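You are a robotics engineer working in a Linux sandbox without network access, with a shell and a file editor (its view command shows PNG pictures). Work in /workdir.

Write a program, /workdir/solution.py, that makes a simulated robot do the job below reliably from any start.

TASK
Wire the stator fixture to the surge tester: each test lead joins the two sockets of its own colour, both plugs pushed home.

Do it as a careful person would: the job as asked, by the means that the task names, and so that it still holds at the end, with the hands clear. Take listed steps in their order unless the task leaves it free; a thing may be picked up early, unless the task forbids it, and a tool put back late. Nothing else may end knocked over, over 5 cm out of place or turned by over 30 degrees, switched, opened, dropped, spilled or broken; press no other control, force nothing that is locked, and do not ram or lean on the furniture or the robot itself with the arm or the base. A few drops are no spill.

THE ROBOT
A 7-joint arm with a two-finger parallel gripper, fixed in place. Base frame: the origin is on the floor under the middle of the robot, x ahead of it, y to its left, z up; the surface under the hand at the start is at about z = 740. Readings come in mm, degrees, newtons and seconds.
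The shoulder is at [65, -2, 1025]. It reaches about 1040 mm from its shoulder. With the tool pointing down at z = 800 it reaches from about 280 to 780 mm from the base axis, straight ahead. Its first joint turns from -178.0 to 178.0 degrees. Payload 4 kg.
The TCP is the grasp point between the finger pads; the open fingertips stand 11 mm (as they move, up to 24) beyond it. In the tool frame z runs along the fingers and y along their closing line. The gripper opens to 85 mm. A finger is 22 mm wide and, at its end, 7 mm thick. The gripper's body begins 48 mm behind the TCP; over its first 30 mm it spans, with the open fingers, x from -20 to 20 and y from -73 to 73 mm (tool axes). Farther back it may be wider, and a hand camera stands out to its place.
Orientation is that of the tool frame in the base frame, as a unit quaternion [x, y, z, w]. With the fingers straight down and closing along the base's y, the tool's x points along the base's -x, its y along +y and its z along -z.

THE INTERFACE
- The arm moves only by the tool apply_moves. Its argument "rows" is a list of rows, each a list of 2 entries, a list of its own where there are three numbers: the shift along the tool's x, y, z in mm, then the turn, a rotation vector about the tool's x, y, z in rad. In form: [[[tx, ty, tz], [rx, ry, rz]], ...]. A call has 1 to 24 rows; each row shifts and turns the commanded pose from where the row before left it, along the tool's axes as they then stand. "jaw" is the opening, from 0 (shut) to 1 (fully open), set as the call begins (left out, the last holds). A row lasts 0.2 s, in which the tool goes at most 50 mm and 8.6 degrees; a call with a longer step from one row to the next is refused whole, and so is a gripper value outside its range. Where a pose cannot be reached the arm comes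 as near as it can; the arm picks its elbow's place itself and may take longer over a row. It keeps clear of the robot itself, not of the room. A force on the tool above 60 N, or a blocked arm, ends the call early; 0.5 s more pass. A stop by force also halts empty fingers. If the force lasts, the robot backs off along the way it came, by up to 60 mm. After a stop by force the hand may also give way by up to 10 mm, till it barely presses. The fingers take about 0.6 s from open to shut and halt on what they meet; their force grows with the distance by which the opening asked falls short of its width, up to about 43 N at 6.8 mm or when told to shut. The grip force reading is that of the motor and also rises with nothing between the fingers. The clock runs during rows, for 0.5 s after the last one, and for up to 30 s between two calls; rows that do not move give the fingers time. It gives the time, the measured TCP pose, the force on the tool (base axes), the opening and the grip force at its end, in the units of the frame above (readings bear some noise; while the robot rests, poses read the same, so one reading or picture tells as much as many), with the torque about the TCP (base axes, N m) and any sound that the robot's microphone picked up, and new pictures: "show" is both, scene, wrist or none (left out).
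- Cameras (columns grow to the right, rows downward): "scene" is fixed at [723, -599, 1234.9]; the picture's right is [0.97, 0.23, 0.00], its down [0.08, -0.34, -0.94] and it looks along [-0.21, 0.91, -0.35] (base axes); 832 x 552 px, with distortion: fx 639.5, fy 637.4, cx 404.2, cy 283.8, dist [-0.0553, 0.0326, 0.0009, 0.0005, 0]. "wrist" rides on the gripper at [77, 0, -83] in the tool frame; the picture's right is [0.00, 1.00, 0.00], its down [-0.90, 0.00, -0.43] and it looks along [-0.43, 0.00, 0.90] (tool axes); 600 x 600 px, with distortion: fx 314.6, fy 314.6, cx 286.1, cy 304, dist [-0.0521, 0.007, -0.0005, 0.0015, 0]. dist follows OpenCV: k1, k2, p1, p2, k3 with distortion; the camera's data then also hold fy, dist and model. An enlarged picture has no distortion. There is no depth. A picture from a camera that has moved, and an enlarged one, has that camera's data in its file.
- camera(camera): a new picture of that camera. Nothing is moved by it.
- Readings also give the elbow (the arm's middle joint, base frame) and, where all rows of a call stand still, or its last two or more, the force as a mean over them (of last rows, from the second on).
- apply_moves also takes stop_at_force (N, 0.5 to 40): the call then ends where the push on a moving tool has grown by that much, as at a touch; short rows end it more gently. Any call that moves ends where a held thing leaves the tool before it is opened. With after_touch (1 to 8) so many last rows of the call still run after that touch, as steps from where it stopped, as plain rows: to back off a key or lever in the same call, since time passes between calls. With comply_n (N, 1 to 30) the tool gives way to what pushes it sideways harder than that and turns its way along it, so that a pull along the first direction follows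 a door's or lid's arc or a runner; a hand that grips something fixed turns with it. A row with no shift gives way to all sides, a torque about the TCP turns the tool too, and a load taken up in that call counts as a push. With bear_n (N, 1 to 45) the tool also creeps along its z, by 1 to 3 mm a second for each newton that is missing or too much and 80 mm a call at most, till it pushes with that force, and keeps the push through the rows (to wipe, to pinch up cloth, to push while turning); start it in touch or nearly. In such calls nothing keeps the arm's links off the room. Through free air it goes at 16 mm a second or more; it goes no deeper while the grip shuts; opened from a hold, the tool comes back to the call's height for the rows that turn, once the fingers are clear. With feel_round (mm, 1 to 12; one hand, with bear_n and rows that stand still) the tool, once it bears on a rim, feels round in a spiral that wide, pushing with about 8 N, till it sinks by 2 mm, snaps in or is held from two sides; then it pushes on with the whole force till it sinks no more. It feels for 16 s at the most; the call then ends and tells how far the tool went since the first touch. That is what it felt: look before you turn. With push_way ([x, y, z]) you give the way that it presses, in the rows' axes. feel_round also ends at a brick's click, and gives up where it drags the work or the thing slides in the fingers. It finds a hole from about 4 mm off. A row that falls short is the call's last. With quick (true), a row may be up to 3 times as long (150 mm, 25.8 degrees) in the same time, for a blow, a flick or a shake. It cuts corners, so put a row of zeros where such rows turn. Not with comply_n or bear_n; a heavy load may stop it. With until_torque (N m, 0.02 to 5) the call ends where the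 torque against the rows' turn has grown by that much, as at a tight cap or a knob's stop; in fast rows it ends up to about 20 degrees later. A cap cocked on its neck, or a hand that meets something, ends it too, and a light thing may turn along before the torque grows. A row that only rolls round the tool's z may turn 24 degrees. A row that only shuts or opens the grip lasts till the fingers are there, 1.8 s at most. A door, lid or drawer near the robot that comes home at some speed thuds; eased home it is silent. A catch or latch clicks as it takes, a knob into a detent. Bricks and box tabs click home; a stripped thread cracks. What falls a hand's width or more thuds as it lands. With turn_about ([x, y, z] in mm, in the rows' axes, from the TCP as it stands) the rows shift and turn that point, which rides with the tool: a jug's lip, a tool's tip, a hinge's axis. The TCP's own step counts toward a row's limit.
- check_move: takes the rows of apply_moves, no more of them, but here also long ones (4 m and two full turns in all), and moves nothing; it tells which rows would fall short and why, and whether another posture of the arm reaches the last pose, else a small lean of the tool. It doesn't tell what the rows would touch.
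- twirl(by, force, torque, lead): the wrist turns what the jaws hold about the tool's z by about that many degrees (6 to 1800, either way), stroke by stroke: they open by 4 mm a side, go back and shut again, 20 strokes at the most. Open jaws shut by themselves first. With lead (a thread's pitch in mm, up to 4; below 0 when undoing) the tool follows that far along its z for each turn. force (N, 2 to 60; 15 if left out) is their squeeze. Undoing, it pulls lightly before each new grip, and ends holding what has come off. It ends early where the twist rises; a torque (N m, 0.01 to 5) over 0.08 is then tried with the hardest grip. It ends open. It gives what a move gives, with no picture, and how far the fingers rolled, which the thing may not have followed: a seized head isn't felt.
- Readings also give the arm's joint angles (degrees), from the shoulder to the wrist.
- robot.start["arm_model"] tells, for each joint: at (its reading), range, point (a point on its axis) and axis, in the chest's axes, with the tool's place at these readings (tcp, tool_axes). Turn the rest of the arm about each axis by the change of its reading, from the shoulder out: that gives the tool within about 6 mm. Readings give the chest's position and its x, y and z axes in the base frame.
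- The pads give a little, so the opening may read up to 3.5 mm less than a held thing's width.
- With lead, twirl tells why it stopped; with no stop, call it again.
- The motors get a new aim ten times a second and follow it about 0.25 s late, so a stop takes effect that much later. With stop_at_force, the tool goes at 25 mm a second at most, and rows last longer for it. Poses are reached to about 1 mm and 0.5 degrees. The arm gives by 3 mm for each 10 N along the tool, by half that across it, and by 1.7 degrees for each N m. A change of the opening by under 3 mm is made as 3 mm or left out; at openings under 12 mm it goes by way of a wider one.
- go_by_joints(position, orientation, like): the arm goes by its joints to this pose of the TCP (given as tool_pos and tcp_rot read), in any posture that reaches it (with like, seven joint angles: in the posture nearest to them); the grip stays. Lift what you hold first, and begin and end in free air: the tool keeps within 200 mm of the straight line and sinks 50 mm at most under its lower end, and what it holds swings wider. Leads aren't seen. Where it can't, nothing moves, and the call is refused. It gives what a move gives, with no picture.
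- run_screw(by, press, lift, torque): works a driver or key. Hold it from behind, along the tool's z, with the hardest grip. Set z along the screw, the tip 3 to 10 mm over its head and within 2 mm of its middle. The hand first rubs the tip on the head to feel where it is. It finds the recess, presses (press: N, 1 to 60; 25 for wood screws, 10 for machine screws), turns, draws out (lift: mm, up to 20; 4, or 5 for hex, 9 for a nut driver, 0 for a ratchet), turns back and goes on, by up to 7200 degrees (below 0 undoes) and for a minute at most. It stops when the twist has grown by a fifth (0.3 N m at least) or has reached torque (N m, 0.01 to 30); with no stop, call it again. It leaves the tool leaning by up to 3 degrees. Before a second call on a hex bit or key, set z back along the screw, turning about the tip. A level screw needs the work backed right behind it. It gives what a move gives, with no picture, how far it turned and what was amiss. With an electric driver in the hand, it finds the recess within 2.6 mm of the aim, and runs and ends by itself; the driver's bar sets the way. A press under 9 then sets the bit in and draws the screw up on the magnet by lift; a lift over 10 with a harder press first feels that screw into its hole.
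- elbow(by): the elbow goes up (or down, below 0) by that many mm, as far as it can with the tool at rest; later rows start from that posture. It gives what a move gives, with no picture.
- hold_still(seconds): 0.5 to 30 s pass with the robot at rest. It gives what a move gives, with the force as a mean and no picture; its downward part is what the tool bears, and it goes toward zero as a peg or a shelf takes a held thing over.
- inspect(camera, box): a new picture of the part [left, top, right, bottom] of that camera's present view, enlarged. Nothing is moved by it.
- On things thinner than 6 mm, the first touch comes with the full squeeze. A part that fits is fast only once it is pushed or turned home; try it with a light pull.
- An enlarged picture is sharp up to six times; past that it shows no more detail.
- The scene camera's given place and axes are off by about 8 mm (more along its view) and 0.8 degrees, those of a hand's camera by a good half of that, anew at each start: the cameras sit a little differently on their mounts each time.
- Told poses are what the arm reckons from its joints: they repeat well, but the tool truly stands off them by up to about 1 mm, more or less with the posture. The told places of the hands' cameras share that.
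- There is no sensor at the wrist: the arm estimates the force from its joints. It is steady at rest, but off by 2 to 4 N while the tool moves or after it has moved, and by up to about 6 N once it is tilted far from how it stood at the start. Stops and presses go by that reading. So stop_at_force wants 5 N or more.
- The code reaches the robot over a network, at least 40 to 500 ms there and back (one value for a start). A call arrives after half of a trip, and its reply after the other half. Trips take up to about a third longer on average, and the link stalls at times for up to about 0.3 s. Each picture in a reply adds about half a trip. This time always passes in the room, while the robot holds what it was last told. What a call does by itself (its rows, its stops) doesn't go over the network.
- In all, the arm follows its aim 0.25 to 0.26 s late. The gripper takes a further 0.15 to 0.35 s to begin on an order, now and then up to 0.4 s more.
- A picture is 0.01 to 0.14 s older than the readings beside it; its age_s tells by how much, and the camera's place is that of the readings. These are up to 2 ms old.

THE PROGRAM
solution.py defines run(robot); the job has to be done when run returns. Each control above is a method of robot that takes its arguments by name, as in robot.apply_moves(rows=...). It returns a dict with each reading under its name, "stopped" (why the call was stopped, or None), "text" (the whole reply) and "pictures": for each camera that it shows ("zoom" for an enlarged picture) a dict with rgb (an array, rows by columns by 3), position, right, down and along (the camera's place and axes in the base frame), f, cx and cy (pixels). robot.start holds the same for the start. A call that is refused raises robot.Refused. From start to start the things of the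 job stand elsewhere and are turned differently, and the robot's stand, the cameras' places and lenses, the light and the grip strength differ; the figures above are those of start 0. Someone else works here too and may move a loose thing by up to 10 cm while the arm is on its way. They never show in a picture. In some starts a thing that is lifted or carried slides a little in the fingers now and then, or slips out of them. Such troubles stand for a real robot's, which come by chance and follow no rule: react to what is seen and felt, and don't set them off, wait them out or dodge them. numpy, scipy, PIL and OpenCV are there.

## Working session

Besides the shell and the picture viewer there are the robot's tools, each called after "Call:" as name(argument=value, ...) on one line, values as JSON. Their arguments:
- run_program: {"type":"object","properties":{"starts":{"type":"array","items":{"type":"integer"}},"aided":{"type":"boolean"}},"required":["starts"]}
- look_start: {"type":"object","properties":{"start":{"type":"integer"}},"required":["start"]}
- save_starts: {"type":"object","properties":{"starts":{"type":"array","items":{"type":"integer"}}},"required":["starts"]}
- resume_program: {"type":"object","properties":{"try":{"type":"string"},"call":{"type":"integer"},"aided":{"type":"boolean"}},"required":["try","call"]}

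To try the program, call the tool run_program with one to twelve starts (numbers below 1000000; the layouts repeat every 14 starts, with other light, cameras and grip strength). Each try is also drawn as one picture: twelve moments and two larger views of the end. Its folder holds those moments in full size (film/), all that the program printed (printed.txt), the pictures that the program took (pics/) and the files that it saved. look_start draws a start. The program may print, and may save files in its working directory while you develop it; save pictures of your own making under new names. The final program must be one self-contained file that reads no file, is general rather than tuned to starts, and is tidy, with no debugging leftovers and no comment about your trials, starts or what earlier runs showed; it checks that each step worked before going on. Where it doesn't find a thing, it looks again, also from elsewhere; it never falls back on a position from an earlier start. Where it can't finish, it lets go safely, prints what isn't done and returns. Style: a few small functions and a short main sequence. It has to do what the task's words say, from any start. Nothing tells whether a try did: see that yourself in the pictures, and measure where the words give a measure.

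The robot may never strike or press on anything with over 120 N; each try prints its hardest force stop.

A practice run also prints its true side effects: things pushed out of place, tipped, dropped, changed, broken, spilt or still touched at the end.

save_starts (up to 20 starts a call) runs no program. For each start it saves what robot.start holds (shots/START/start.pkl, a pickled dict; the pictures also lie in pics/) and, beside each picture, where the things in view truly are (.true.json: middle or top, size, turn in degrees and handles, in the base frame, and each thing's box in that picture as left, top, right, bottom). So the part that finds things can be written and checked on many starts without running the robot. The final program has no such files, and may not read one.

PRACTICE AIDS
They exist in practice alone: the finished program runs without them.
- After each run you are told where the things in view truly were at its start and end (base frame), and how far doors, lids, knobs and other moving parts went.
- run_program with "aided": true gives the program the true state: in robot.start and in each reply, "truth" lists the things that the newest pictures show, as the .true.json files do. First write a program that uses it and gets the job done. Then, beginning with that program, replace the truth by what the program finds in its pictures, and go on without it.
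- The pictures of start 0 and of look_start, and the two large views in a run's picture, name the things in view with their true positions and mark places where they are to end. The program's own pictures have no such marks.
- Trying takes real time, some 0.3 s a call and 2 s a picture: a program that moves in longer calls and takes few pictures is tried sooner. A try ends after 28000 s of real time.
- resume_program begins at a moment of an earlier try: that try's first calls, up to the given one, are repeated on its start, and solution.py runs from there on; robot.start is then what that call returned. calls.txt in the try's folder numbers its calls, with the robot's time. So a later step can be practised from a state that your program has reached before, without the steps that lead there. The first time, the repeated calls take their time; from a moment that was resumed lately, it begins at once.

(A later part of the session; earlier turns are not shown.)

```bash
cd /workdir && cat src/c_arm.py src/d_job.py
```

```text
# ---------------------------------------------------------------- the arm

GRIP = pose(-25, 0, 20.7, pitch=155)    # the tool on a plug: leaning forward, with the camera behind
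SWINGS = np.radians(np.r_[-80:0:10, 10:90:10])
MAST = np.array([-60.0, 170.0])


class Setback(Exception):
    """A step did not work out; the plug is to be tried afresh."""


def rows_between(start, goal, step):
    change = start.inv() * goal
    turn = change.turn.as_rotvec()
    count = int(max(1, np.ceil(np.linalg.norm(change.place) / step), np.ceil(np.linalg.norm(turn) / 0.14)))
    return [[Rotation.from_rotvec(-turn * i / count).apply(change.place / count).tolist(), (turn / count).tolist()]
            for i in range(count)]


def between(start, goal, part):
    change = start.inv() * goal
    return start * Pose(change.place * part, Rotation.from_rotvec(change.turn.as_rotvec() * part))


class Arm:
    """The robot's controls, its latest readings and a model of its joints."""

    def __init__(self, robot):
        self.robot, self.reply, self.mount = robot, robot.start, pose()
        model = robot.start['arm_model']
        points = np.array(model['point'] + [model['tcp']]) + robot.start['chest position']
        self.shoulder = np.r_[points[0, :2], points[1, 2]]
        self.links = np.linalg.norm(np.diff(points[1::2], axis=0), axis=1)
        self.limits = np.array(model['range'])

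    @property
    def tool(self):
        return tool_pose(self.reply)

    @property
    def force(self):
        return np.array(self.reply['contact_force'])

    def move(self, *goals, step=45, gap=None, **options):
        """Goes straight from goal to goal; tells whether it got through without a stop."""
        rows = sum((rows_between(a, b, step) for a, b in zip((self.tool,) + goals, goals)), [])
        if gap is not None:
            options['jaw'] = gap / 85
        for first in range(0, len(rows), 24):
            self.reply = self.robot.apply_moves(rows=rows[first:first + 24], **options)
            if self.reply['stopped']:
                return False
        return True

    def reach(self, *goals, **options):
        if not self.move(*goals, **options) or np.linalg.norm(self.tool.place - goals[-1].place) > 8:
            raise Setback('the arm was held up')

    def settle(self, goal):
        for _ in range(3):
            miss = goal.inv() * self.tool
            if np.linalg.norm(miss.place) < 0.4 and miss.turn.magnitude() < 0.008:
                break
            self.reach(goal)

    def set_gap(self, gap):
        self.reply = self.robot.apply_moves(rows=[[[0, 0, 0], [0, 0, 0]]], jaw=gap / 85)
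        return self.reply['finger_gap']

    def view(self, picture, tool, bench=None):
        view = View(picture, tool * self.mount * tool.inv(), bench)
        view.finger_row = view.project(tool.apply(np.array([11.0, 0, 22])))[1]
        return view

    def look(self):
        self.latest = self.view(self.robot.camera(camera='wrist')['pictures']['wrist'], self.tool)
        self.lens = self.tool.inv() * self.latest.camera
        return self.latest

    def look_closely(self, point, half):
        """An enlarged view of what lies round a point, half mm to each side."""
        x, y, z = (self.tool * self.lens).inv().apply(point)
        half = min(299, half / z * self.latest.focal[0])
        middle = np.clip(np.array([x, y]) / z * self.latest.focal + self.latest.centre, half, 599 - half)
        reply = self.robot.inspect(camera='wrist', box=np.r_[middle - half, middle + half].astype(int).tolist())
        return self.view(reply['pictures']['zoom'], self.tool, self.latest.bench)

    def postures(self, tool):
        """Joint angles, elbow places and room to the limits at a pose, by wrist flip and elbow swing."""
        upper, fore, hand = self.links
        line = tool.apply(np.array([0, 0, -hand])) - self.shoulder
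        span = np.linalg.norm(line)
        along = min(upper, (upper ** 2 - fore ** 2 + span ** 2) / (2 * span))
        left = np.cross([0, 0, 1], line) / np.linalg.norm(line[:2])
        out = np.outer(np.cos(SWINGS), np.cross(line / span, left)) + np.outer(np.sin(SWINGS), left)
        elbows = along * line / span + np.sqrt(upper ** 2 - along ** 2) * out
        turn, angles = Rotation.identity(), []
        for link in (elbows, line - elbows):
            x, y, z = turn.inv().apply(link).T
            angles += [np.arctan2(y, x), np.arctan2(np.hypot(x, y), z)]
            turn = turn * Rotation.from_euler('ZY', np.transpose(angles[-2:]))
        wrist = (turn.inv() * tool.turn * pose(yaw=180).turn).as_euler('ZYZ')
        joints = np.degrees(np.c_[np.transpose(angles), wrist]) * [1, 1, -1, 1, -1, 1, -1]
        joints = np.stack([joints, wrap(joints * [1, 1, 1, 1, 1, -1, 1] + [0, 0, 0, 0, 180, 0, 180])])
        room = np.minimum(joints - self.limits[:, 0], self.limits[:, 1] - joints).min(2)
        off_mast = np.linalg.norm((self.shoulder + elbows)[:, :2] - MAST, axis=1)
        room = np.minimum(room, np.minimum((off_mast - 130) / 3, joints[..., 3] - 15))
        return joints, self.shoulder + elbows, room

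    def posture(self):
        """The present wrist flip and elbow swing."""
        elbows = self.postures(self.tool)[1]
        return int(self.reply['joint angles'][5] < 0), np.linalg.norm(elbows - self.reply['elbow'], axis=1).argmin()

    def plan(self, *goals):
        """The posture that suits a path best, as (merit, room to the limits, flip, swing)."""
        path = [between(a, b, part) for a, b in zip(goals, goals[1:]) for part in (0.2, 0.4, 0.6, 0.8, 1)]
        joints, _, room = map(np.array, zip(*(self.postures(tool) for tool in [goals[0]] + path)))
        unbroken = np.abs(np.diff(joints, axis=0)).max((0, 3), initial=0) < 120
        room = np.where(unbroken, room.min(0), -90)
        flip, swing = self.posture()
        kept = (np.arange(2)[:, None] == flip) & (SWINGS * SWINGS[swing] > 0)
        merit = np.minimum(room, 22) + 11 * kept - 2 * np.abs(SWINGS - SWINGS[swing])
        best = np.unravel_index(merit.argmax(), merit.shape)
        return merit[best], room[best], *best

    def stance(self, bearing, radius, z):
        """A tool pose that looks outward from the shoulder."""
        return pose(*self.shoulder[:2], z, yaw=bearing) * pose(x=radius) * GRIP

    def travel(self, *goals):
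        """Takes the empty hand, from up high, to the first goal in a posture that suits them all."""
        _, room, flip, swing = self.plan(*goals)
        if room < 0:
            raise Setback('out of reach')
        now = self.posture()
        if now[0] != flip or SWINGS[now[1]] * SWINGS[swing] < 0 or not self.can_follow(goals[0]):
            self.change_posture(goals[0], flip, swing)
        self.reach(goals[0])
        if abs(self.posture()[1] - swing) > 1:
            self.reply = self.robot.elbow(by=float(self.postures(self.tool)[1][swing, 2] - self.reply['elbow'][2]))

    def can_follow(self, *goals):
        rows = [[(a.inv() * b).place.tolist(), (a.inv() * b).turn.as_rotvec().tolist()]
                for a, b in zip((self.tool,) + goals, goals)]
        return not self.robot.check_move(rows=rows).get('would fall short')

    def change_posture(self, goal, flip, swing):
        """Turns the wrist or the elbow over, high above the bench and near to the goal."""
        self.move(self.tool.shifted([0, 0, max(0, 1010 - self.tool.place[2])]))
        x, y, _ = goal.place - self.shoulder
        places = [self.stance(np.degrees(np.arctan2(y, x)) - aside, radius, 1000).place
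                  for aside in (0, 15) for radius in (450, 520)]
        options = [Pose(place, pose(yaw=yaw).turn * goal.turn) for place in places for yaw in (0, -25, 25)]
        for tool in sorted(options, key=lambda tool: -min(20, self.postures(tool)[2][flip, swing]))[:5]:
            try:
                self.reply = self.robot.go_by_joints(position=tool.place.tolist(), orientation=tool.turn.as_quat().tolist(),
                                                     like=self.postures(tool)[0][flip, swing].tolist())
            except self.robot.Refused:
                continue
            if not self.reply['stopped']:
                return
        raise Setback('no way to the posture wanted')


# ---------------------------------------------------------------- the job

UP = np.array([0, 0, 1.0])
PLUG_Z = BENCH_Z + PLUG_RADIUS
HOVER = 190 * UP
OPEN_GAP = 22
# Corners of the hand's bulk in the tool's axes: linkages, body, camera and the box opposite it.
HAND = np.array([(x, side * y, z) for side in (-1, 1) for x, y, z in [
    (-11, 20, 24), (11, 20, 24), (-20, 45, -25), (20, 45, -25), (-20, 68, -65), (20, 68, -65), (0, 50, -110),
    (96, 25, -80), (96, 25, -110), (76, 45, -136), (-57, 17, -76), (-57, 17, -116)]], float)


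class Bench:
    """What is known of the panels, the loose plugs and the sockets that are done."""

    def __init__(self, panels):
        self.panels = panels
        self.loose = {colour: [] for colour in COLOURS}
        self.done = set()

    def socket(self, panel, colour):
        return self.panels[panel] * pose(y=SOCKET_Y[panel.index(colour)])

    def open_panels(self, colour):
        return [panel for panel in self.panels if (panel, colour) not in self.done]

    def front(self):
        """Axes between the two panels."""
        return between(*self.panels.values(), 0.5)

    def room(self, points):
        """How far the points keep from the two boxes."""
        boxes = [np.abs(placed.inv().apply(points) - [110, 0, 27]) - [110, 108, 75] for placed in self.panels.values()]
        return min(box.max(-1).min() for box in boxes)

    def note_plugs(self, view, colour, centre, half=280):
        """Brings the list of a colour's loose plugs up to date from a view."""
        seated = [view.project((self.socket(*key) * pose(x=-15)).place) for key in self.done if key[1] == colour]
        found = [plug for plug in find_plugs(view, colour, np.r_[centre[:2], PLUG_Z], half)
                 if self.room((plug * pose(x=-15)).place) > 0
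                 and all(np.linalg.norm(view.project((plug * pose(x=-15)).place) - pixel) > 15 for pixel in seated)]
        unseen = [plug for plug in self.loose[colour] if not view.shows((plug * pose(x=-15)).place)
                  and all(np.linalg.norm(plug.place - other.place) > 20 for other in found)]
        self.loose[colour] = found + unseen
        return found


def survey(arm):
    """Calibrates the hand camera and finds both panels."""
    shots, panels = [(arm.reply['pictures']['wrist'], arm.tool)], {}
    for bearing in (25, -15, 50, -45, 5, 75, -75, 105, -105):
        stances = [arm.stance(bearing, 450, 1020) for _ in range(1)]
        options = [Pose(stances[0].place, pose(yaw=yaw).turn * stances[0].turn) for yaw in (0, -20, 20)]
        try:
            arm.travel(max(options, key=lambda tool: arm.plan(tool)[0]))
        except Setback:
            continue
        shots.append((arm.look().picture, arm.tool))
        mount = mount_error([View(picture, tool.inv()) for picture, tool in shots], arm.reply['finger_gap'])
        if mount is None:
            continue
        arm.mount = mount
        for picture, tool in shots:
            view = View(picture, tool * mount * tool.inv())
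            panels.update(find_panels(view, np.r_[tool.place[:2], BENCH_Z + SOCKET_HEIGHT], 500))
        if len(panels) == 2:
            return Bench(panels)
    return None


def look_over(arm, bench, place):
    """Hovers over a place on the bench and notes the plugs and panels in view."""
    x, y, _ = place - arm.shoulder
    tool = arm.stance(np.degrees(np.arctan2(y, x)), np.clip(np.hypot(x, y) - 20, 450, 700), PLUG_Z).shifted(HOVER)
    options = [Pose(tool.place, pose(yaw=yaw).turn * tool.turn) for yaw in (0, -20, 20, -40, 40)]
    arm.travel(max(options, key=lambda option: arm.plan(option)[0]))
    view = arm.look()
    for panel, placed in find_panels(view, np.r_[place[:2], BENCH_Z + SOCKET_HEIGHT], 350).items():
        if panel in bench.panels:
            bench.panels[panel] = placed
    return {colour: bench.note_plugs(view, colour, place) for colour in COLOURS if bench.open_panels(colour)}


def search_places(bench):
    return [(bench.front() * pose(x, y)).place for x, y in
            [(-140, 280), (-140, 0), (-140, -280), (-140, -500), (-300, -200), (-300, 200), (-140, 500)]]


def locate(arm, bench, colour):
    """The loose plugs of a colour, freshly seen."""
    for place in [plug.place for plug in bench.loose[colour]] + search_places(bench):
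        found = look_over(arm, bench, place)[colour]
        if found:
            return found
    raise Setback('no loose plug in sight')


def route(plug, socket):
    """The tool's poses from above a plug to its socket."""
    grip = plug * GRIP
    return [grip.shifted(HOVER), grip, grip.shifted(70 * UP), socket * pose(-40, 0, 65) * GRIP, socket * GRIP]


def choose(arm, bench, colour, plugs):
    """The plug to take next and the panel that it goes to."""
    options = []
    for plug in plugs[:len(bench.open_panels(colour))]:
        for panel in bench.open_panels(colour):
            socket = bench.socket(panel, colour)
            merit, room, _, _ = arm.plan(*route(plug, socket))
            if room > 3 and bench.room((plug * GRIP).apply(HAND)) > 6:
                options.append((merit - 0.1 * np.linalg.norm(plug.place - socket.place), plug, panel))
    if not options:
        raise Setback('no plug lies so that it can be taken')
    return max(options, key=lambda option: option[0])[1:]


def pick(arm, bench, colour, plug, panel):
    """Grips a plug by its barrel; gives its pose in the tool's axes."""
    arm.travel(*route(plug, bench.socket(panel, colour)))
    arm.reach((plug * GRIP).shifted(55 * UP), gap=OPEN_GAP)
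    middle = (plug * pose(x=-15)).place
    found = find_plugs(arm.look_closely(middle, 50), colour, middle, 60)
    if not found:
        bench.loose[colour].remove(plug)
        raise Setback('the plug is not where it was seen')
    plug = found[0]
    arm.reach((plug * GRIP).shifted(10 * UP), step=25)
    arm.settle((plug * GRIP).shifted(10 * UP))
    arm.move(plug * GRIP, step=4, stop_at_force=10)
    held = arm.tool.inv() * plug
    if abs(arm.set_gap(0) - 2 * PLUG_RADIUS) > 1.5:
        raise Setback('the fingers did not close on the barrel alone')
    return held


def check_hold(arm):
    if abs(arm.reply['finger_gap'] - 2 * PLUG_RADIUS) > 1.5:
        raise Setback('the plug slipped out')


def carry(arm, bench, colour, panel):
    """Lifts the plug and brings it before its socket, which is measured anew."""
    arm.reach(arm.tool.shifted(70 * UP), bench.socket(panel, colour) * pose(-40, 0, 65) * GRIP, step=25)
    check_hold(arm)
    view = arm.look()
    placed, agreement = fit_panel(view, bench.panels[panel], panel)
    if agreement < 2:
        raise Setback('the panel is not where it was seen')
    bench.panels[panel] = placed


def line_up(arm, bench, colour, panel, held):
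    """Sets the pin before the hole; gives the socket's pose and the plug's in the tool's axes."""
    socket = bench.socket(panel, colour)
    arm.reach(socket * pose(x=-40) * held.inv(), step=20)
    check_hold(arm)
    view = arm.look_closely((arm.tool * held * pose(x=-12)).place, 24)
    centred = Pose(held.place * [1, 0, 1], GRIP.inv().turn)
    plug, shares = fit(view, plug_parts(view, colour), arm.tool * centred, np.array([1.5, 0.5, 1, 0.01, 3, 0.7]), (4, 2, 1, 0.5))
    socket, _ = fit(view, [(DISC, view.likeness(colour))], socket, np.array([0.05, 1, 1, 0.01, 0.01, 0.01]), (2, 1, 0.5))
    held = arm.tool.inv() * plug
    goal = socket * pose(x=-PIN_LENGTH - 3) * held.inv()
    arm.reach(goal, step=10)
    arm.settle(goal)
    return socket, held


def push_home(arm, socket, held):
    """Pushes the plug in along the socket's axis until it snaps."""
    rest = arm.force
    for _ in range(24):
        depth = (socket.inv() * arm.tool * held).place[0]
        goal = between(arm.tool, socket * pose(x=depth) * held.inv(), 0.7).shifted(socket.turn.apply([2, 0, 0]))
        arm.move(goal)
        push = socket.turn.inv().apply(rest - arm.force)
        note('push', (socket.inv() * arm.tool * held), push, arm.reply.get('heard'), arm.reply['finger_gap'])
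        if 'snap' in str(arm.reply.get('heard')):
            return
        if push[0] > 28 or depth > 2 or (depth < -10 and push[0] > 14):
            break
    raise Setback('the plug did not go home')


def let_go(arm):
    """Opens the fingers and takes the hand up and away."""
    arm.set_gap(OPEN_GAP)
    back = (arm.tool * GRIP.inv()).turn.apply([-12, 0, 0])
    rise = max(0, PLUG_Z + GRIP.place[2] + HOVER[2] - arm.tool.place[2])
    arm.move(arm.tool.shifted(back + min(rise, 40) * UP), arm.tool.shifted(2 * back + rise * UP), step=30)


def connect(arm, bench, colour):
    """Takes one plug of a colour to a socket of that colour."""
    plug, panel = choose(arm, bench, colour, locate(arm, bench, colour))
    try:
        held = pick(arm, bench, colour, plug, panel)
        carry(arm, bench, colour, panel)
        socket, held = line_up(arm, bench, colour, panel, held)
        try:
            push_home(arm, socket, held)
        finally:
            push = socket.turn.inv().apply(-arm.force)[0]
            arm.move(arm.tool.shifted(socket.turn.apply([-0.4 * max(0, push), 0, 0])))
        bench.done.add((panel, colour))
        bench.loose[colour].remove(plug)
    finally:
        let_go(arm)


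def run(robot):
    arm = Arm(robot)
    bench = survey(arm)
    if bench is None:
        print('Nothing is wired: the two socket panels were not found.')
        return
    for place in search_places(bench)[:3]:
        look_over(arm, bench, place)
    middle = bench.front().place
    for colour in sorted(COLOURS, key=lambda c: min([np.linalg.norm(p.place - middle) for p in bench.loose[c]] + [999])):
        for _ in range(4):
            if bench.open_panels(colour):
                try:
                    connect(arm, bench, colour)
                except Setback as setback:
                    print(f'{colour}: {setback}')
    for colour in COLOURS:
        if bench.open_panels(colour):
            print(f'Not done: the {colour} lead.')
```

```bash
cd /workdir && cat dev/hooks.py dev/build.sh dev/load.py dev/push.py dev/mont.py; ls; ls runs
```

```text
# ================================================================ development hooks
import pickle as _pk, time as _tm, traceback as _tb
_LOG = open('log.txt', 'w'); _N = [0]; _ARM = [None]; _BENCH = [None]
def _f(x):
    if isinstance(x, Pose):
        e = x.turn.as_euler('xyz', degrees=True)
        return '<%.1f %.1f %.1f|%.1f %.1f %.1f>' % (*x.place, *e) + (str(x.info) if hasattr(x, 'info') else '')
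    if isinstance(x, np.ndarray): return str(np.round(x, 2).tolist())
    if isinstance(x, (float, np.floating)): return '%.2f' % x
    if isinstance(x, tuple) and len(x) == 5 and isinstance(x[0], str): return 'T' if x[0] == 'red' else 'F' if x[0] == 'blue' else str(x)
    if isinstance(x, (list, tuple)): return '[' + ' '.join(map(_f, x)) + ']'
    if isinstance(x, dict): return '{' + ' '.join(_f(k) + ':' + _f(v) for k, v in x.items()) + '}'
    if isinstance(x, (Arm, Bench, View)): return ''
    return str(x)
def note(*a):
    t = _ARM[0].reply.get('time_s', 0) if _ARM[0] else 0
    print('%6.1f c%d' % (t, _Spy.calls), *map(_f, a), file=_LOG, flush=True)
class _Spy:
    calls = 0; truth = None
    def __init__(s, r): s.r = r; s.start = r.start; s.Refused = r.Refused
    def __getattr__(s, n):
        def call(**k):
            _Spy.calls += 1
            try: out = getattr(s.r, n)(**k)
            except s.Refused as e: note('  REFUSED', n, str(e)[:150]); raise
            _Spy.truth = out.get('truth') or _Spy.truth
            if out.get('stopped'): note('  STOP', n, out['stopped'], out.get('contact_force'), out.get('tool_pos'))
            if out.get('heard'): note('  HEARD', out['heard'])
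            if n == 'check_move' and out.get('would fall short'): note('  check', str(out['would fall short'])[:160])
            if n in ('go_by_joints', 'elbow'): note('  ' + n, k.get('like') and np.round(k['like']), k.get('by'), out['joint angles'])
            return out
        return call
def _trace(name, owner=None, args=True):
    fn = getattr(owner, name) if owner else globals()[name]
    def w(*a, **k):
        try: out = fn(*a, **k)
        except Setback as e: note(name, 'SETBACK', e, _ARM[0].tool, _ARM[0].reply['joint angles'], _ARM[0].reply['finger_gap']); raise
        note(name, *(a if args else []), '->', out, 'J', np.round(_ARM[0].reply['joint angles']).astype(int) if name in ('pick', 'line_up', 'travel') else '')
        return out
    setattr(owner, name, w) if owner else globals().__setitem__(name, w)
_view0, _init0, _binit0, _fit0, _run0 = Arm.view, Arm.__init__, Bench.__init__, fit, run
def _init(s, r): _ARM[0] = s; _init0(s, r)
def _binit(s, p): _BENCH[0] = s; _binit0(s, p)
def _view(s, picture, tool, bench=None):
    v = _view0(s, picture, tool, bench); _N[0] += 1; v.n = _N[0]
    import sys as _s; who = _s._getframe(2).f_code.co_name
    v.name = 'p%03d_%s' % (v.n, who); note('PIC', v.name)
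    b = _BENCH[0]
    _pk.dump(dict(picture=picture, tool=(tool.place, tool.turn.as_quat()), mount=(s.mount.place, s.mount.turn.as_quat()), bench=bench,
                  truth=_Spy.truth, panels=b and {k: (p.place, p.turn.as_quat()) for k, p in b.panels.items()}, done=b and set(b.done)), open(v.name + '.pkl', 'wb'))
    v.canvas = np.ascontiguousarray(picture['rgb'][..., ::-1]).copy(); cv2.imwrite(v.name + '.jpg', v.canvas)
    return v
def fit(view, parts, guess, spread, reaches=(4, 2, 1, 0.6)):
    placed, shares = _fit0(view, parts, guess, spread, reaches)
    if hasattr(view, 'canvas') and 'look_over' not in view.name and 'survey' not in view.name:
        note('  fit', guess.inv() * placed, shares)
        for body, _ in parts:
            for u in view.project(placed.apply(outline(view, placed, body, 32)[0])):
                cv2.circle(view.canvas, (int(round(u[0])), int(round(u[1]))), 1, (255, 0, 255), -1)
        cv2.imwrite(view.name + '.jpg', view.canvas)
    return placed, shares
Arm.view, Arm.__init__, Bench.__init__ = _view, _init, _binit
for _n in TRACE: _trace(_n)
_trace('travel', Arm, False)
def run(robot):
    t = _tm.time()
    try: _run0(_Spy(robot))
    except Exception: note(_tb.format_exc()); print(_tb.format_exc()[-600:])
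    b = _BENCH[0]
    print('END done', b and len(b.done), 'sim', _ARM[0].reply.get('time_s'), 'real', round(_tm.time() - t))
#!/bin/bash
# build.sh [clean | extra.py]
cd /workdir
cat src/*.py > solution.py
[ "$1" = clean ] && exit
echo "TRACE = [n for n in 'survey look_over choose pick carry line_up push_home locate tow seated inspect_work'.split() if n in globals()]" >> solution.py
cat dev/hooks.py >> solution.py
[ -n "$1" ] && cat $1 >> solution.py
python -m py_compile solution.py
import pickle,sys,glob
for f in sorted(glob.glob('/workdir/src/*.py')): exec(open(f).read())
S=[0,1,2,3,4,5,6,8,9,10,11,12]
MOUNT={s:Pose(*v) for s,v in pickle.load(open('/workdir/dev/mounts.pkl','rb')).items()}
def scans(s):
    out=[]
    for f in sorted(glob.glob(f'/workdir/runs/010_start{s}/scan*.pkl')):
        p=pickle.load(open(f,'rb')); T=tool_pose(p)
        if out and np.linalg.norm(out[-1].tool.place-T.place)<3: continue
        v=View(p,T*MOUNT[s].inv()*T.inv()); v.tool=T
        try: v.truth=pickle.load(open(f[:-3]+'truth','rb'))
        except Exception:
            import json; v.truth=eval(open(f[:-3]+'truth').read())
        out.append(v)
    return out
def draw(v,bodies,box=None,k=3,img=None):
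    I=(np.exp(v.level)-8).clip(0,255)[...,::-1].astype(np.uint8) if img is None else cv2.cvtColor((img*255).clip(0,255).astype(np.uint8),cv2.COLOR_GRAY2BGR)
    I=cv2.resize(I,None,fx=k,fy=k,interpolation=cv2.INTER_CUBIC); U=[]
    for P,b in bodies:
        pt,_=outline(v,P,b,32); u=v.project(P.apply(pt))*k+(k-1)/2; U.append(u)
        for q in u: cv2.circle(I,tuple(np.round(q).astype(int).tolist()),0 if k>1 else 1,(255,0,255),-1)
    if box is None: return I
    c=np.concatenate(U).mean(0).round().astype(int); return cv2.getRectSubPix(I,box,(float(c[0]),float(c[1])))
def PQ(t): return Pose(t[0],Rotation.from_quat(t[1]))
def rec(f):
    d=pickle.load(open(f,'rb')); T=PQ(d['tool']); M=PQ(d['mount'])
    v=View(d['picture'],T*M*T.inv(),d['bench']); v.tool=T; v.truth=d['truth']; v.done=d['done']
    v.finger_row=v.project(T.apply(np.array([11.,0,22])))[1]
    v.panels=d['panels'] and {k:PQ(p) for k,p in d['panels'].items()}
    return v
import sys,re
for d in sys.argv[1:]:
    row=[]
    for l in open(d+'/log.txt'):
        m=re.search(r'push <(\S+) (\S+) (\S+)\|(\S+) (\S+) (\S+)> \[(\S+), (\S+), (\S+)\] (\S+)',l)
        if 'line_up' in l and '->' in l: name=' '.join(l.split()[3:5])
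        if m: row.append(m.groups())
        if 'push_home' in l:
            print(name,' '.join('%.1f:%.0f'%(float(r[0]),float(r[6])) for r in row[3:]),'| yz',row[-2][1:3],'pitch',row[-2][4],'Fyz',row[-2][7:9],'SETBACK' in l); row=[]
import sys,cv2,numpy as np
# mont.py out cols size files...
out,cols,size=sys.argv[1],int(sys.argv[2]),int(sys.argv[3])
ims=[]
for f in sys.argv[4:]:
    im=cv2.imread(f); s=size/max(im.shape[:2]); im=cv2.resize(im,None,fx=s,fy=s,interpolation=cv2.INTER_AREA)
    ims.append((im,f))
H=max(i.shape[0] for i,_ in ims); t=[]
for im,f in ims:
    c=np.zeros((H,size,3),np.uint8); c[:im.shape[0],:im.shape[1]]=im[:,:size]
    cv2.putText(c,'/'.join(f.split('/')[-2:])[-40:],(3,14),0,.45,(0,255,255),1); t.append(c)
while len(t)%cols: t.append(t[0]*0)
cv2.imwrite(out,np.vstack([np.hstack(t[i:i+cols]) for i in range(0,len(t),cols)]))
__pycache__
dev
pics
runs
shots
solution.py
src
start0
v
002_start9
003_start7
004_start7
005_start7
006_start7
007_start7
008_start7
009_start7
010_start0
010_start1
010_start10
010_start11
010_start12
010_start2
010_start3
010_start4
010_start5
010_start6
010_start8
010_start9
011_start8
012_start0
012_start7
013_start0
013_start7
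```

```bash
cd /workdir && ls shots shots/0 shots/0/pics runs/013_start0 | head -60; python - <<'E'
import json,glob
f=sorted(glob.glob('shots/0/pics/*.true.json'))
print(f)
print(open(f[0]).read()[:1500])
E
```

```text
runs/013_start0:
calls.txt
film
film.png
log.txt
p001_survey.jpg
p001_survey.pkl
p002_look_over.jpg
p002_look_over.pkl
p003_look_over.jpg
p003_look_over.pkl
p004_look_over.jpg
p004_look_over.pkl
p005_look_over.jpg
p005_look_over.pkl
p006_pick.jpg
p006_pick.pkl
p007_carry.jpg
p007_carry.pkl
p008_line_up.jpg
p008_line_up.pkl
p009_look_over.jpg
p009_look_over.pkl
p010_pick.jpg
p010_pick.pkl
p011_carry.jpg
p011_carry.pkl
p012_line_up.jpg
p012_line_up.pkl
p013_look_over.jpg
p013_look_over.pkl
p014_pick.jpg
p014_pick.pkl
p015_carry.jpg
p015_carry.pkl
p016_line_up.jpg
p016_line_up.pkl
p017_look_over.jpg
p017_look_over.pkl
p018_pick.jpg
p018_pick.pkl
p019_carry.jpg
p019_carry.pkl
p020_line_up.jpg
p020_line_up.pkl
p021_look_over.jpg
p021_look_over.pkl
p022_pick.jpg
p022_pick.pkl
p023_carry.jpg
p023_carry.pkl
p024_line_up.jpg
p024_line_up.pkl
p025_look_over.jpg
p025_look_over.pkl
p026_pick.jpg
p026_pick.pkl
p027_carry.jpg
p027_carry.pkl
p028_line_up.jpg
['shots/0/pics/000_scene.true.json', 'shots/0/pics/000_wrist.true.json']
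{"time_s": 0.0, "things": [{"name": "blue test lead", "centre": [242.0, 443.0, 744.0], "corners": [[235.0, 372.0, 744.0], [306.0, 513.0, 746.0], [251.0, 537.0, 746.0], [196.0, 395.0, 747.0]], "top_z": 747.0, "box": [253, 294, 331, 330]}, {"name": "blue test plug", "centre": [260.0, 560.0, 746.0], "size": [13.0, 13.0, 54.0], "yaw": -23.0, "tilt": 90, "foot_top_z": [739.0, 754.0], "box": [308, 286, 327, 297]}, {"name": "blue test plug", "centre": [315.0, 536.0, 746.0], "size": [13.0, 13.0, 54.0], "yaw": -23.0, "tilt": 90, "foot_top_z": [739.0, 754.0], "box": [329, 292, 349, 303]}, {"name": "green test lead", "centre": [259.0, 372.0, 744.0], "corners": [[353.0, 378.0, 746.0], [331.0, 433.0, 747.0], [187.0, 368.0, 742.0], [208.0, 323.0, 742.0]], "top_z": 747.0, "box": [236, 317, 330, 341]}, {"name": "green test plug", "centre": [354.0, 443.0, 747.0], "size": [13.0, 13.0, 54.0], "yaw": -68.0, "tilt": 89, "foot_top_z": [739.0, 754.0], "box": [329, 313, 357, 321]}, {"name": "green test plug", "centre": [376.0, 388.0, 746.0], "size": [13.0, 13.0, 54.0], "yaw": -68.0, "tilt": 90, "foot_top_z": [740.0, 753.0], "box": [330, 327, 361, 335]}, {"name": "red test lead", "centre": [381.0, 233.0, 743.0], "corners": [[361.0, 164.0, 742.0], [456.0, 289.0, 746.0], [407.0, 323.0, 746.0], [323.0, 194.0, 742.0]], "top_z": 746.0, "box": [272, 348, 374, 397]}, {"name": "red test plug", "centre": [421.0, 344.0, 746.0], "size": [13.0, 13.0, 54.0], "yaw": -34.0, "tilt": 90, "foot_top_z": [740.0, 753.0],
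```

```bash
cd /workdir && ls shots; python - <<'E'
import json,glob
d=json.load(open('shots/0/pics/000_scene.true.json'))
for t in d['things']:
    if 'plug' not in t['name'] and 'lead' not in t['name']: print(t)
E
python dev/mont.py v/m.png 3 660 shots/{0,1,2,3,4,5}/pics/000_scene.png
```

```text
0
1
10
11
12
13
2
3
4
5
6
7
8
9
{'name': 'surge tester', 'centre': [529.0, 482.0, 815.0], 'size': [210.0, 120.0, 150.0], 'yaw': -45.0, 'tilt': 0, 'foot_top_z': [740.0, 890.0], 'box': [383, 226, 504, 349]}
```

View /workdir/v/m.png

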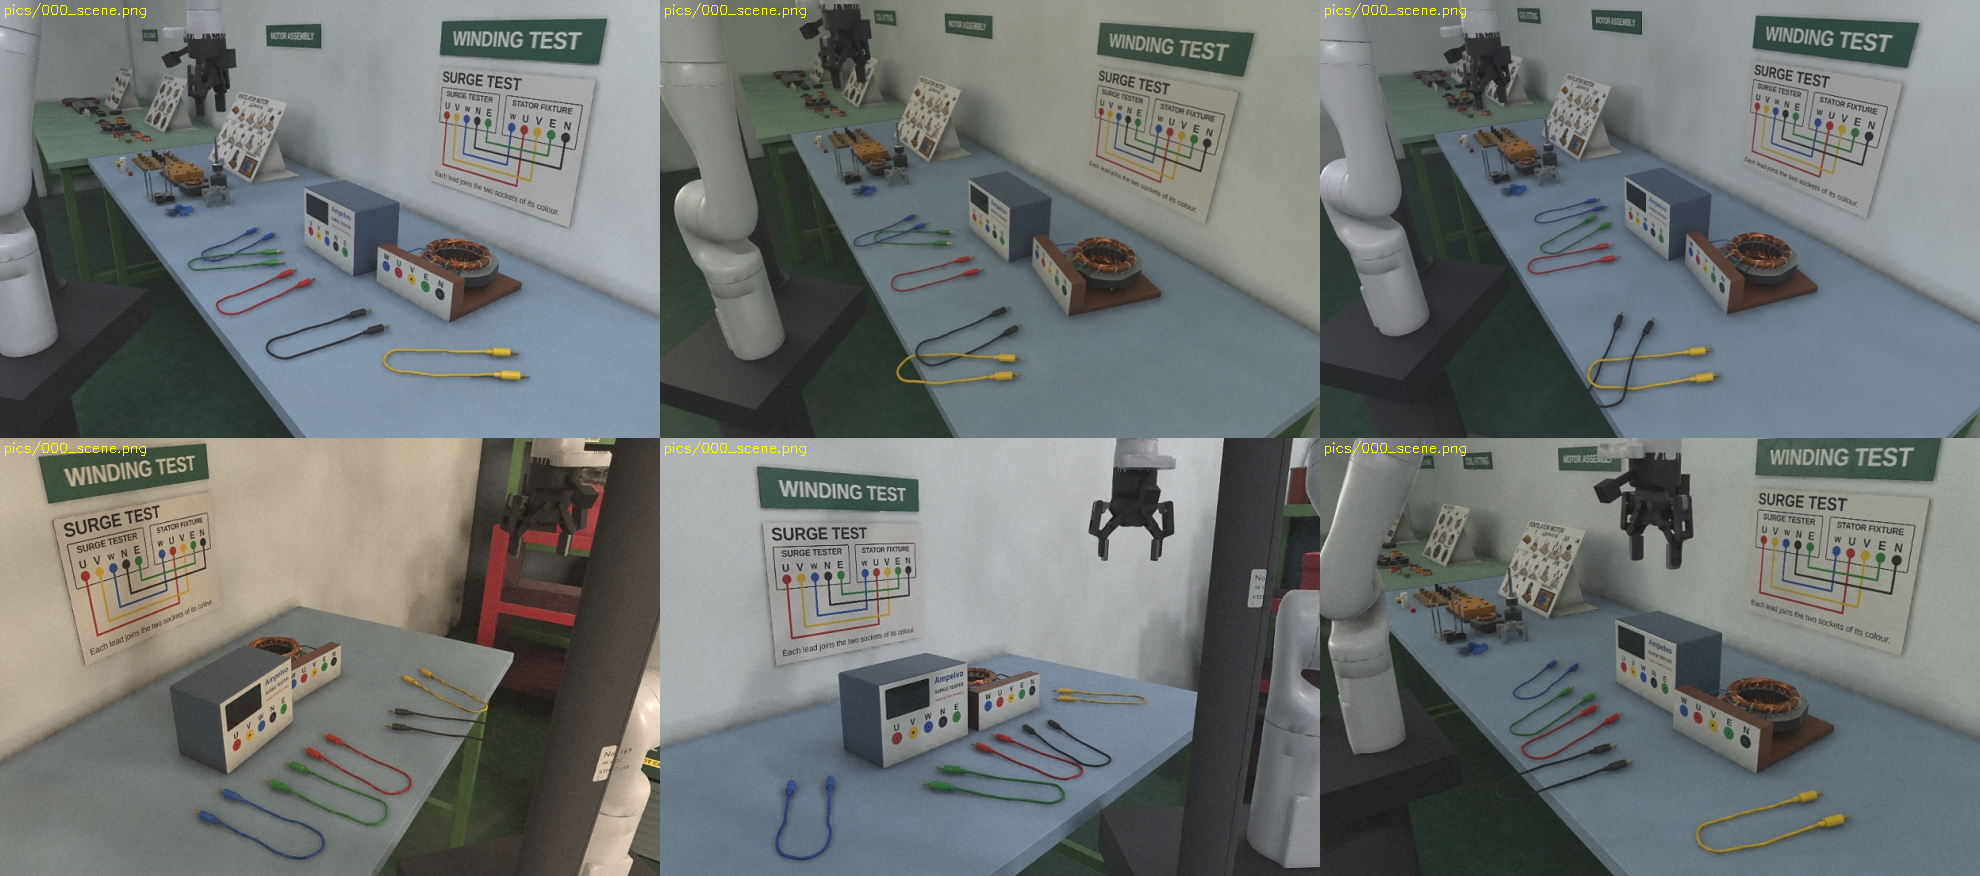

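```bash
cd /workdir && python dev/mont.py v/m.png 3 660 shots/{6,7,8,9,10,11,12,13}/pics/000_scene.png; cut -c1-210 runs/013_start0/log.txt | grep -v ' push <' | sed -n 1,60p
```

```text
   2.9 c2 travel -> None J [43, 2, 10, 111, 16, 46, 143]
   2.9 c3 PIC p001_survey
   2.9 c3 survey  ->  J 
   7.8 c5 travel -> None J [67, 13, -4, 116, 24, 31, 134]
   7.8 c6 PIC p002_look_over
   7.8 c6 look_over   [285.97, 453.39, 786.96] -> {red:[<427.7 354.8 746.4|0.0 0.0 55.2>(1.43, 0.83) <477.1 320.8 746.4|-0.0 0.0 54.5>(1.37, 0.85)] green:[<365.5 447.6 746.5|0.0 0.0 22.0>(1.37, 0.92) <388.7 391
  11.3 c8 travel -> None J [43, 13, 5, 116, 19, 31, 139]
  11.3 c9 PIC p003_look_over
  11.3 c9 look_over   [491.43, 263.16, 786.96] -> {red:[<427.4 352.9 746.4|-0.0 -0.0 55.5>(1.52, 0.92) <478.1 320.6 746.4|-0.0 0.0 55.5>(1.47, 0.92)] green:[<389.0 392.6 746.4|-0.0 -0.1 21.7>(1.5, 0.79)] black:
  16.0 c12   elbow None 38.03 [-30.70 39.30 -54.10 90.30 36.30 42.90 174.50]
  17.0 c12 travel -> None J [-31, 39, -54, 90, 36, 43, 174]
  17.0 c13 PIC p004_look_over
  17.0 c13 look_over   [696.89, 72.93, 786.96] -> {red:[] green:[] black:[<645.6 176.2 746.5|-0.0 0.1 39.3>(1.45, 0.94) <607.2 222.1 746.5|-0.0 0.1 39.7>(1.44, 0.92)] blue:[] yellow:[<857.1 146.6 746.5|-0.0 0.2
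  20.8 c15 travel -> None J [-4, 24, -64, 115, 47, 36, 136]
  20.8 c16 PIC p005_look_over
  20.8 c16 look_over   [427.41, 352.88, 746.42] -> {red:[<426.6 352.8 746.4|-0.0 -0.0 55.4>(1.47, 0.92) <477.5 320.9 746.4|0.0 0.0 55.4>(1.46, 0.92)] green:[<363.2 446.9 746.4|-0.0 -0.0 21.9>(1.45, 0.94) <388.4
  20.8 c16 locate   red -> [<426.6 352.8 746.4|-0.0 -0.0 55.4>(1.47, 0.92) <477.5 320.9 746.4|0.0 0.0 55.4>(1.46, 0.92)] J 
  20.8 c16 choose   red [<426.6 352.8 746.4|-0.0 -0.0 55.4>(1.47, 0.92) <477.5 320.9 746.4|0.0 0.0 55.4>(1.46, 0.92)] -> [<426.6 352.8 746.4|-0.0 -0.0 55.4>(1.47, 0.92) T] J 
  24.1 c18 travel -> None J [-10, 32, -70, 112, 48, 38, 152]
  26.8 c20 PIC p006_pick
  26.8 c20   fit <-1.4 -0.1 -0.1|0.0 -0.0 1.6> [0.75, 0.56]
  26.8 c20   fit <-2.9 0.6 -0.0|0.0 0.0 1.6> [0.5, 0.25]
  26.8 c20   fit <-3.9 0.7 -0.1|-0.0 -0.1 1.4> [0.42, 0.0]
  33.8 c26 pick   red <426.6 352.8 746.4|-0.0 -0.0 55.4>(1.47, 0.92) T -> <-13.9 1.0 28.8|-179.9 -25.0 -179.8> J [14, 46, -35, 122, 114, 17, 90]
  36.4 c28 PIC p007_carry
  36.4 c28   fit <-0.5 -0.7 0.7|-0.0 -0.0 0.0> [0.73, 1.0, 1.0, 1.0, 1.0]
  36.4 c28 carry   red T -> None J 
  38.3 c30 PIC p008_line_up
  38.3 c30   fit <-0.5 0.3 -0.3|-0.0 2.0 -0.2> [0.65, 0.42, 0.06]
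  38.3 c30   fit <0.0 0.4 0.4|-0.0 0.0 0.0> [0.31]
  42.5 c34 line_up   red T <-13.9 1.0 28.8|-179.9 -25.0 -179.8> -> [<435.6 491.4 787.9|-0.0 -0.0 44.9> <-13.4 0.3 28.8|179.9 -27.0 -179.8>] J [37, 44, -28, 107, 79, 24, 100]
  52.0 c46   HEARD snap
  52.9 c46 push_home  <435.6 491.4 787.9|-0.0 -0.0 44.9> <-13.4 0.3 28.8|179.9 -27.0 -179.8> -> None J 
  59.0 c51 travel -> None J [-5, 24, -56, 112, 43, 35, 141]
  59.0 c52 PIC p009_look_over
  59.0 c52 look_over   [477.53, 320.86, 746.45] -> {red:[<491.8 307.8 746.4|-0.0 0.0 -1.8>(1.49, 0.9)] green:[<388.3 392.6 746.4|0.0 -0.0 22.2>(1.46, 0.81)] black:[<605.9 223.1 746.5|-0.0 0.1 40.4>(1.17, 0.54)]
  59.0 c52 locate   red -> [<491.8 307.8 746.4|-0.0 0.0 -1.8>(1.49, 0.9)] J 
  59.0 c52 choose   red [<491.8 307.8 746.4|-0.0 0.0 -1.8>(1.49, 0.9)] -> [<491.8 307.8 746.4|-0.0 0.0 -1.8>(1.49, 0.9) F] J 
  62.6 c55   elbow None -149.80 [3.10 56.20 -90.20 100.90 81.00 90.50 74.80]
  65.4 c55 travel -> None J [3, 56, -90, 101, 81, 90, 75]
  67.4 c57 PIC p010_pick
  67.4 c57   fit <-1.4 -0.3 -0.1|-0.0 -0.0 -1.8> [0.81, 0.52]
  67.4 c57   fit <-3.2 -0.9 -0.0|0.0 -0.0 -1.7> [0.5, 0.25]
  67.4 c57   fit <-4.0 0.5 -0.0|-0.0 -0.0 -2.7> [0.33, 0.31]
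  74.1 c63 pick   red <491.8 307.8 746.4|-0.0 0.0 -1.8>(1.49, 0.9) F -> <-13.1 -0.3 29.2|179.6 -24.9 -179.9> J [7, 73, -74, 111, 102, 81, 58]
  77.2 c65 PIC p011_carry
  77.2 c65   fit <-1.1 1.9 1.1|-0.0 -0.0 -0.3> [1.0, 0.73, 1.0, 1.0, 1.0]
  77.2 c65 carry   red F -> None J 
  79.0 c67 PIC p012_line_up
  79.0 c67   fit <-1.0 0.3 -0.5|-0.0 2.4 -0.5> [0.6, 0.38, 0.12]
  79.0 c67   fit <0.0 0.3 0.7|0.0 0.0 -0.0> [0.27]
  83.2 c71 line_up   red F <-13.1 -0.3 29.2|179.6 -24.9 -179.9> -> [<658.7 316.1 788.0|-0.0 -0.0 48.6> <-12.0 0.3 29.2|179.8 -27.4 -179.4>] J [-16, 79, -84, 91, 92, 59, 151]
  91.9 c82   HEARD snap
  92.8 c82 push_home  <658.7 316.1 788.0|-0.0 -0.0 48.6> <-12.0 0.3 29.2|179.8 -27.4 -179.4> -> None J 
  99.6 c87 travel -> None J [-24, 57, -91, 102, 79, 71, 120]
  99.6 c88 PIC p013_look_over
  99.6 c88 look_over   [605.95, 223.12, 746.47] -> {green:[] black:[<607.4 223.2 746.5|0.0 0.1 40.2>(1.44, 0.62) <644.9 176.9 746.5|0.0 0.1 40.4>(1.32, 0.56)] blue:[] yellow:[<868.2 85.6 746.5|-0.0 0.1 4.7>(1.3
  99.6 c88 locate   black -> [<607.4 223.2 746.5|0.0 0.1 40.2>(1.44, 0.62) <644.9 176.9 746.5|0.0 0.1 40.4>(1.32, 0.56)] J 
  99.6 c88 choose   black [<607.4 223.2 746.5|0.0 0.1 40.2>(1.44, 0.62) <644.9 176.9 746.5|0.0 0.1 40.4>(1.32, 0.56)] -> [<644.9 176.9 746.5|0.0 0.1 40.4>(1.32, 0.56) F] J 
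 102.4 c91   elbow None 229.22 [-26.90 45.10 -65.40 89.60 44.60 48.50 174.20]
```

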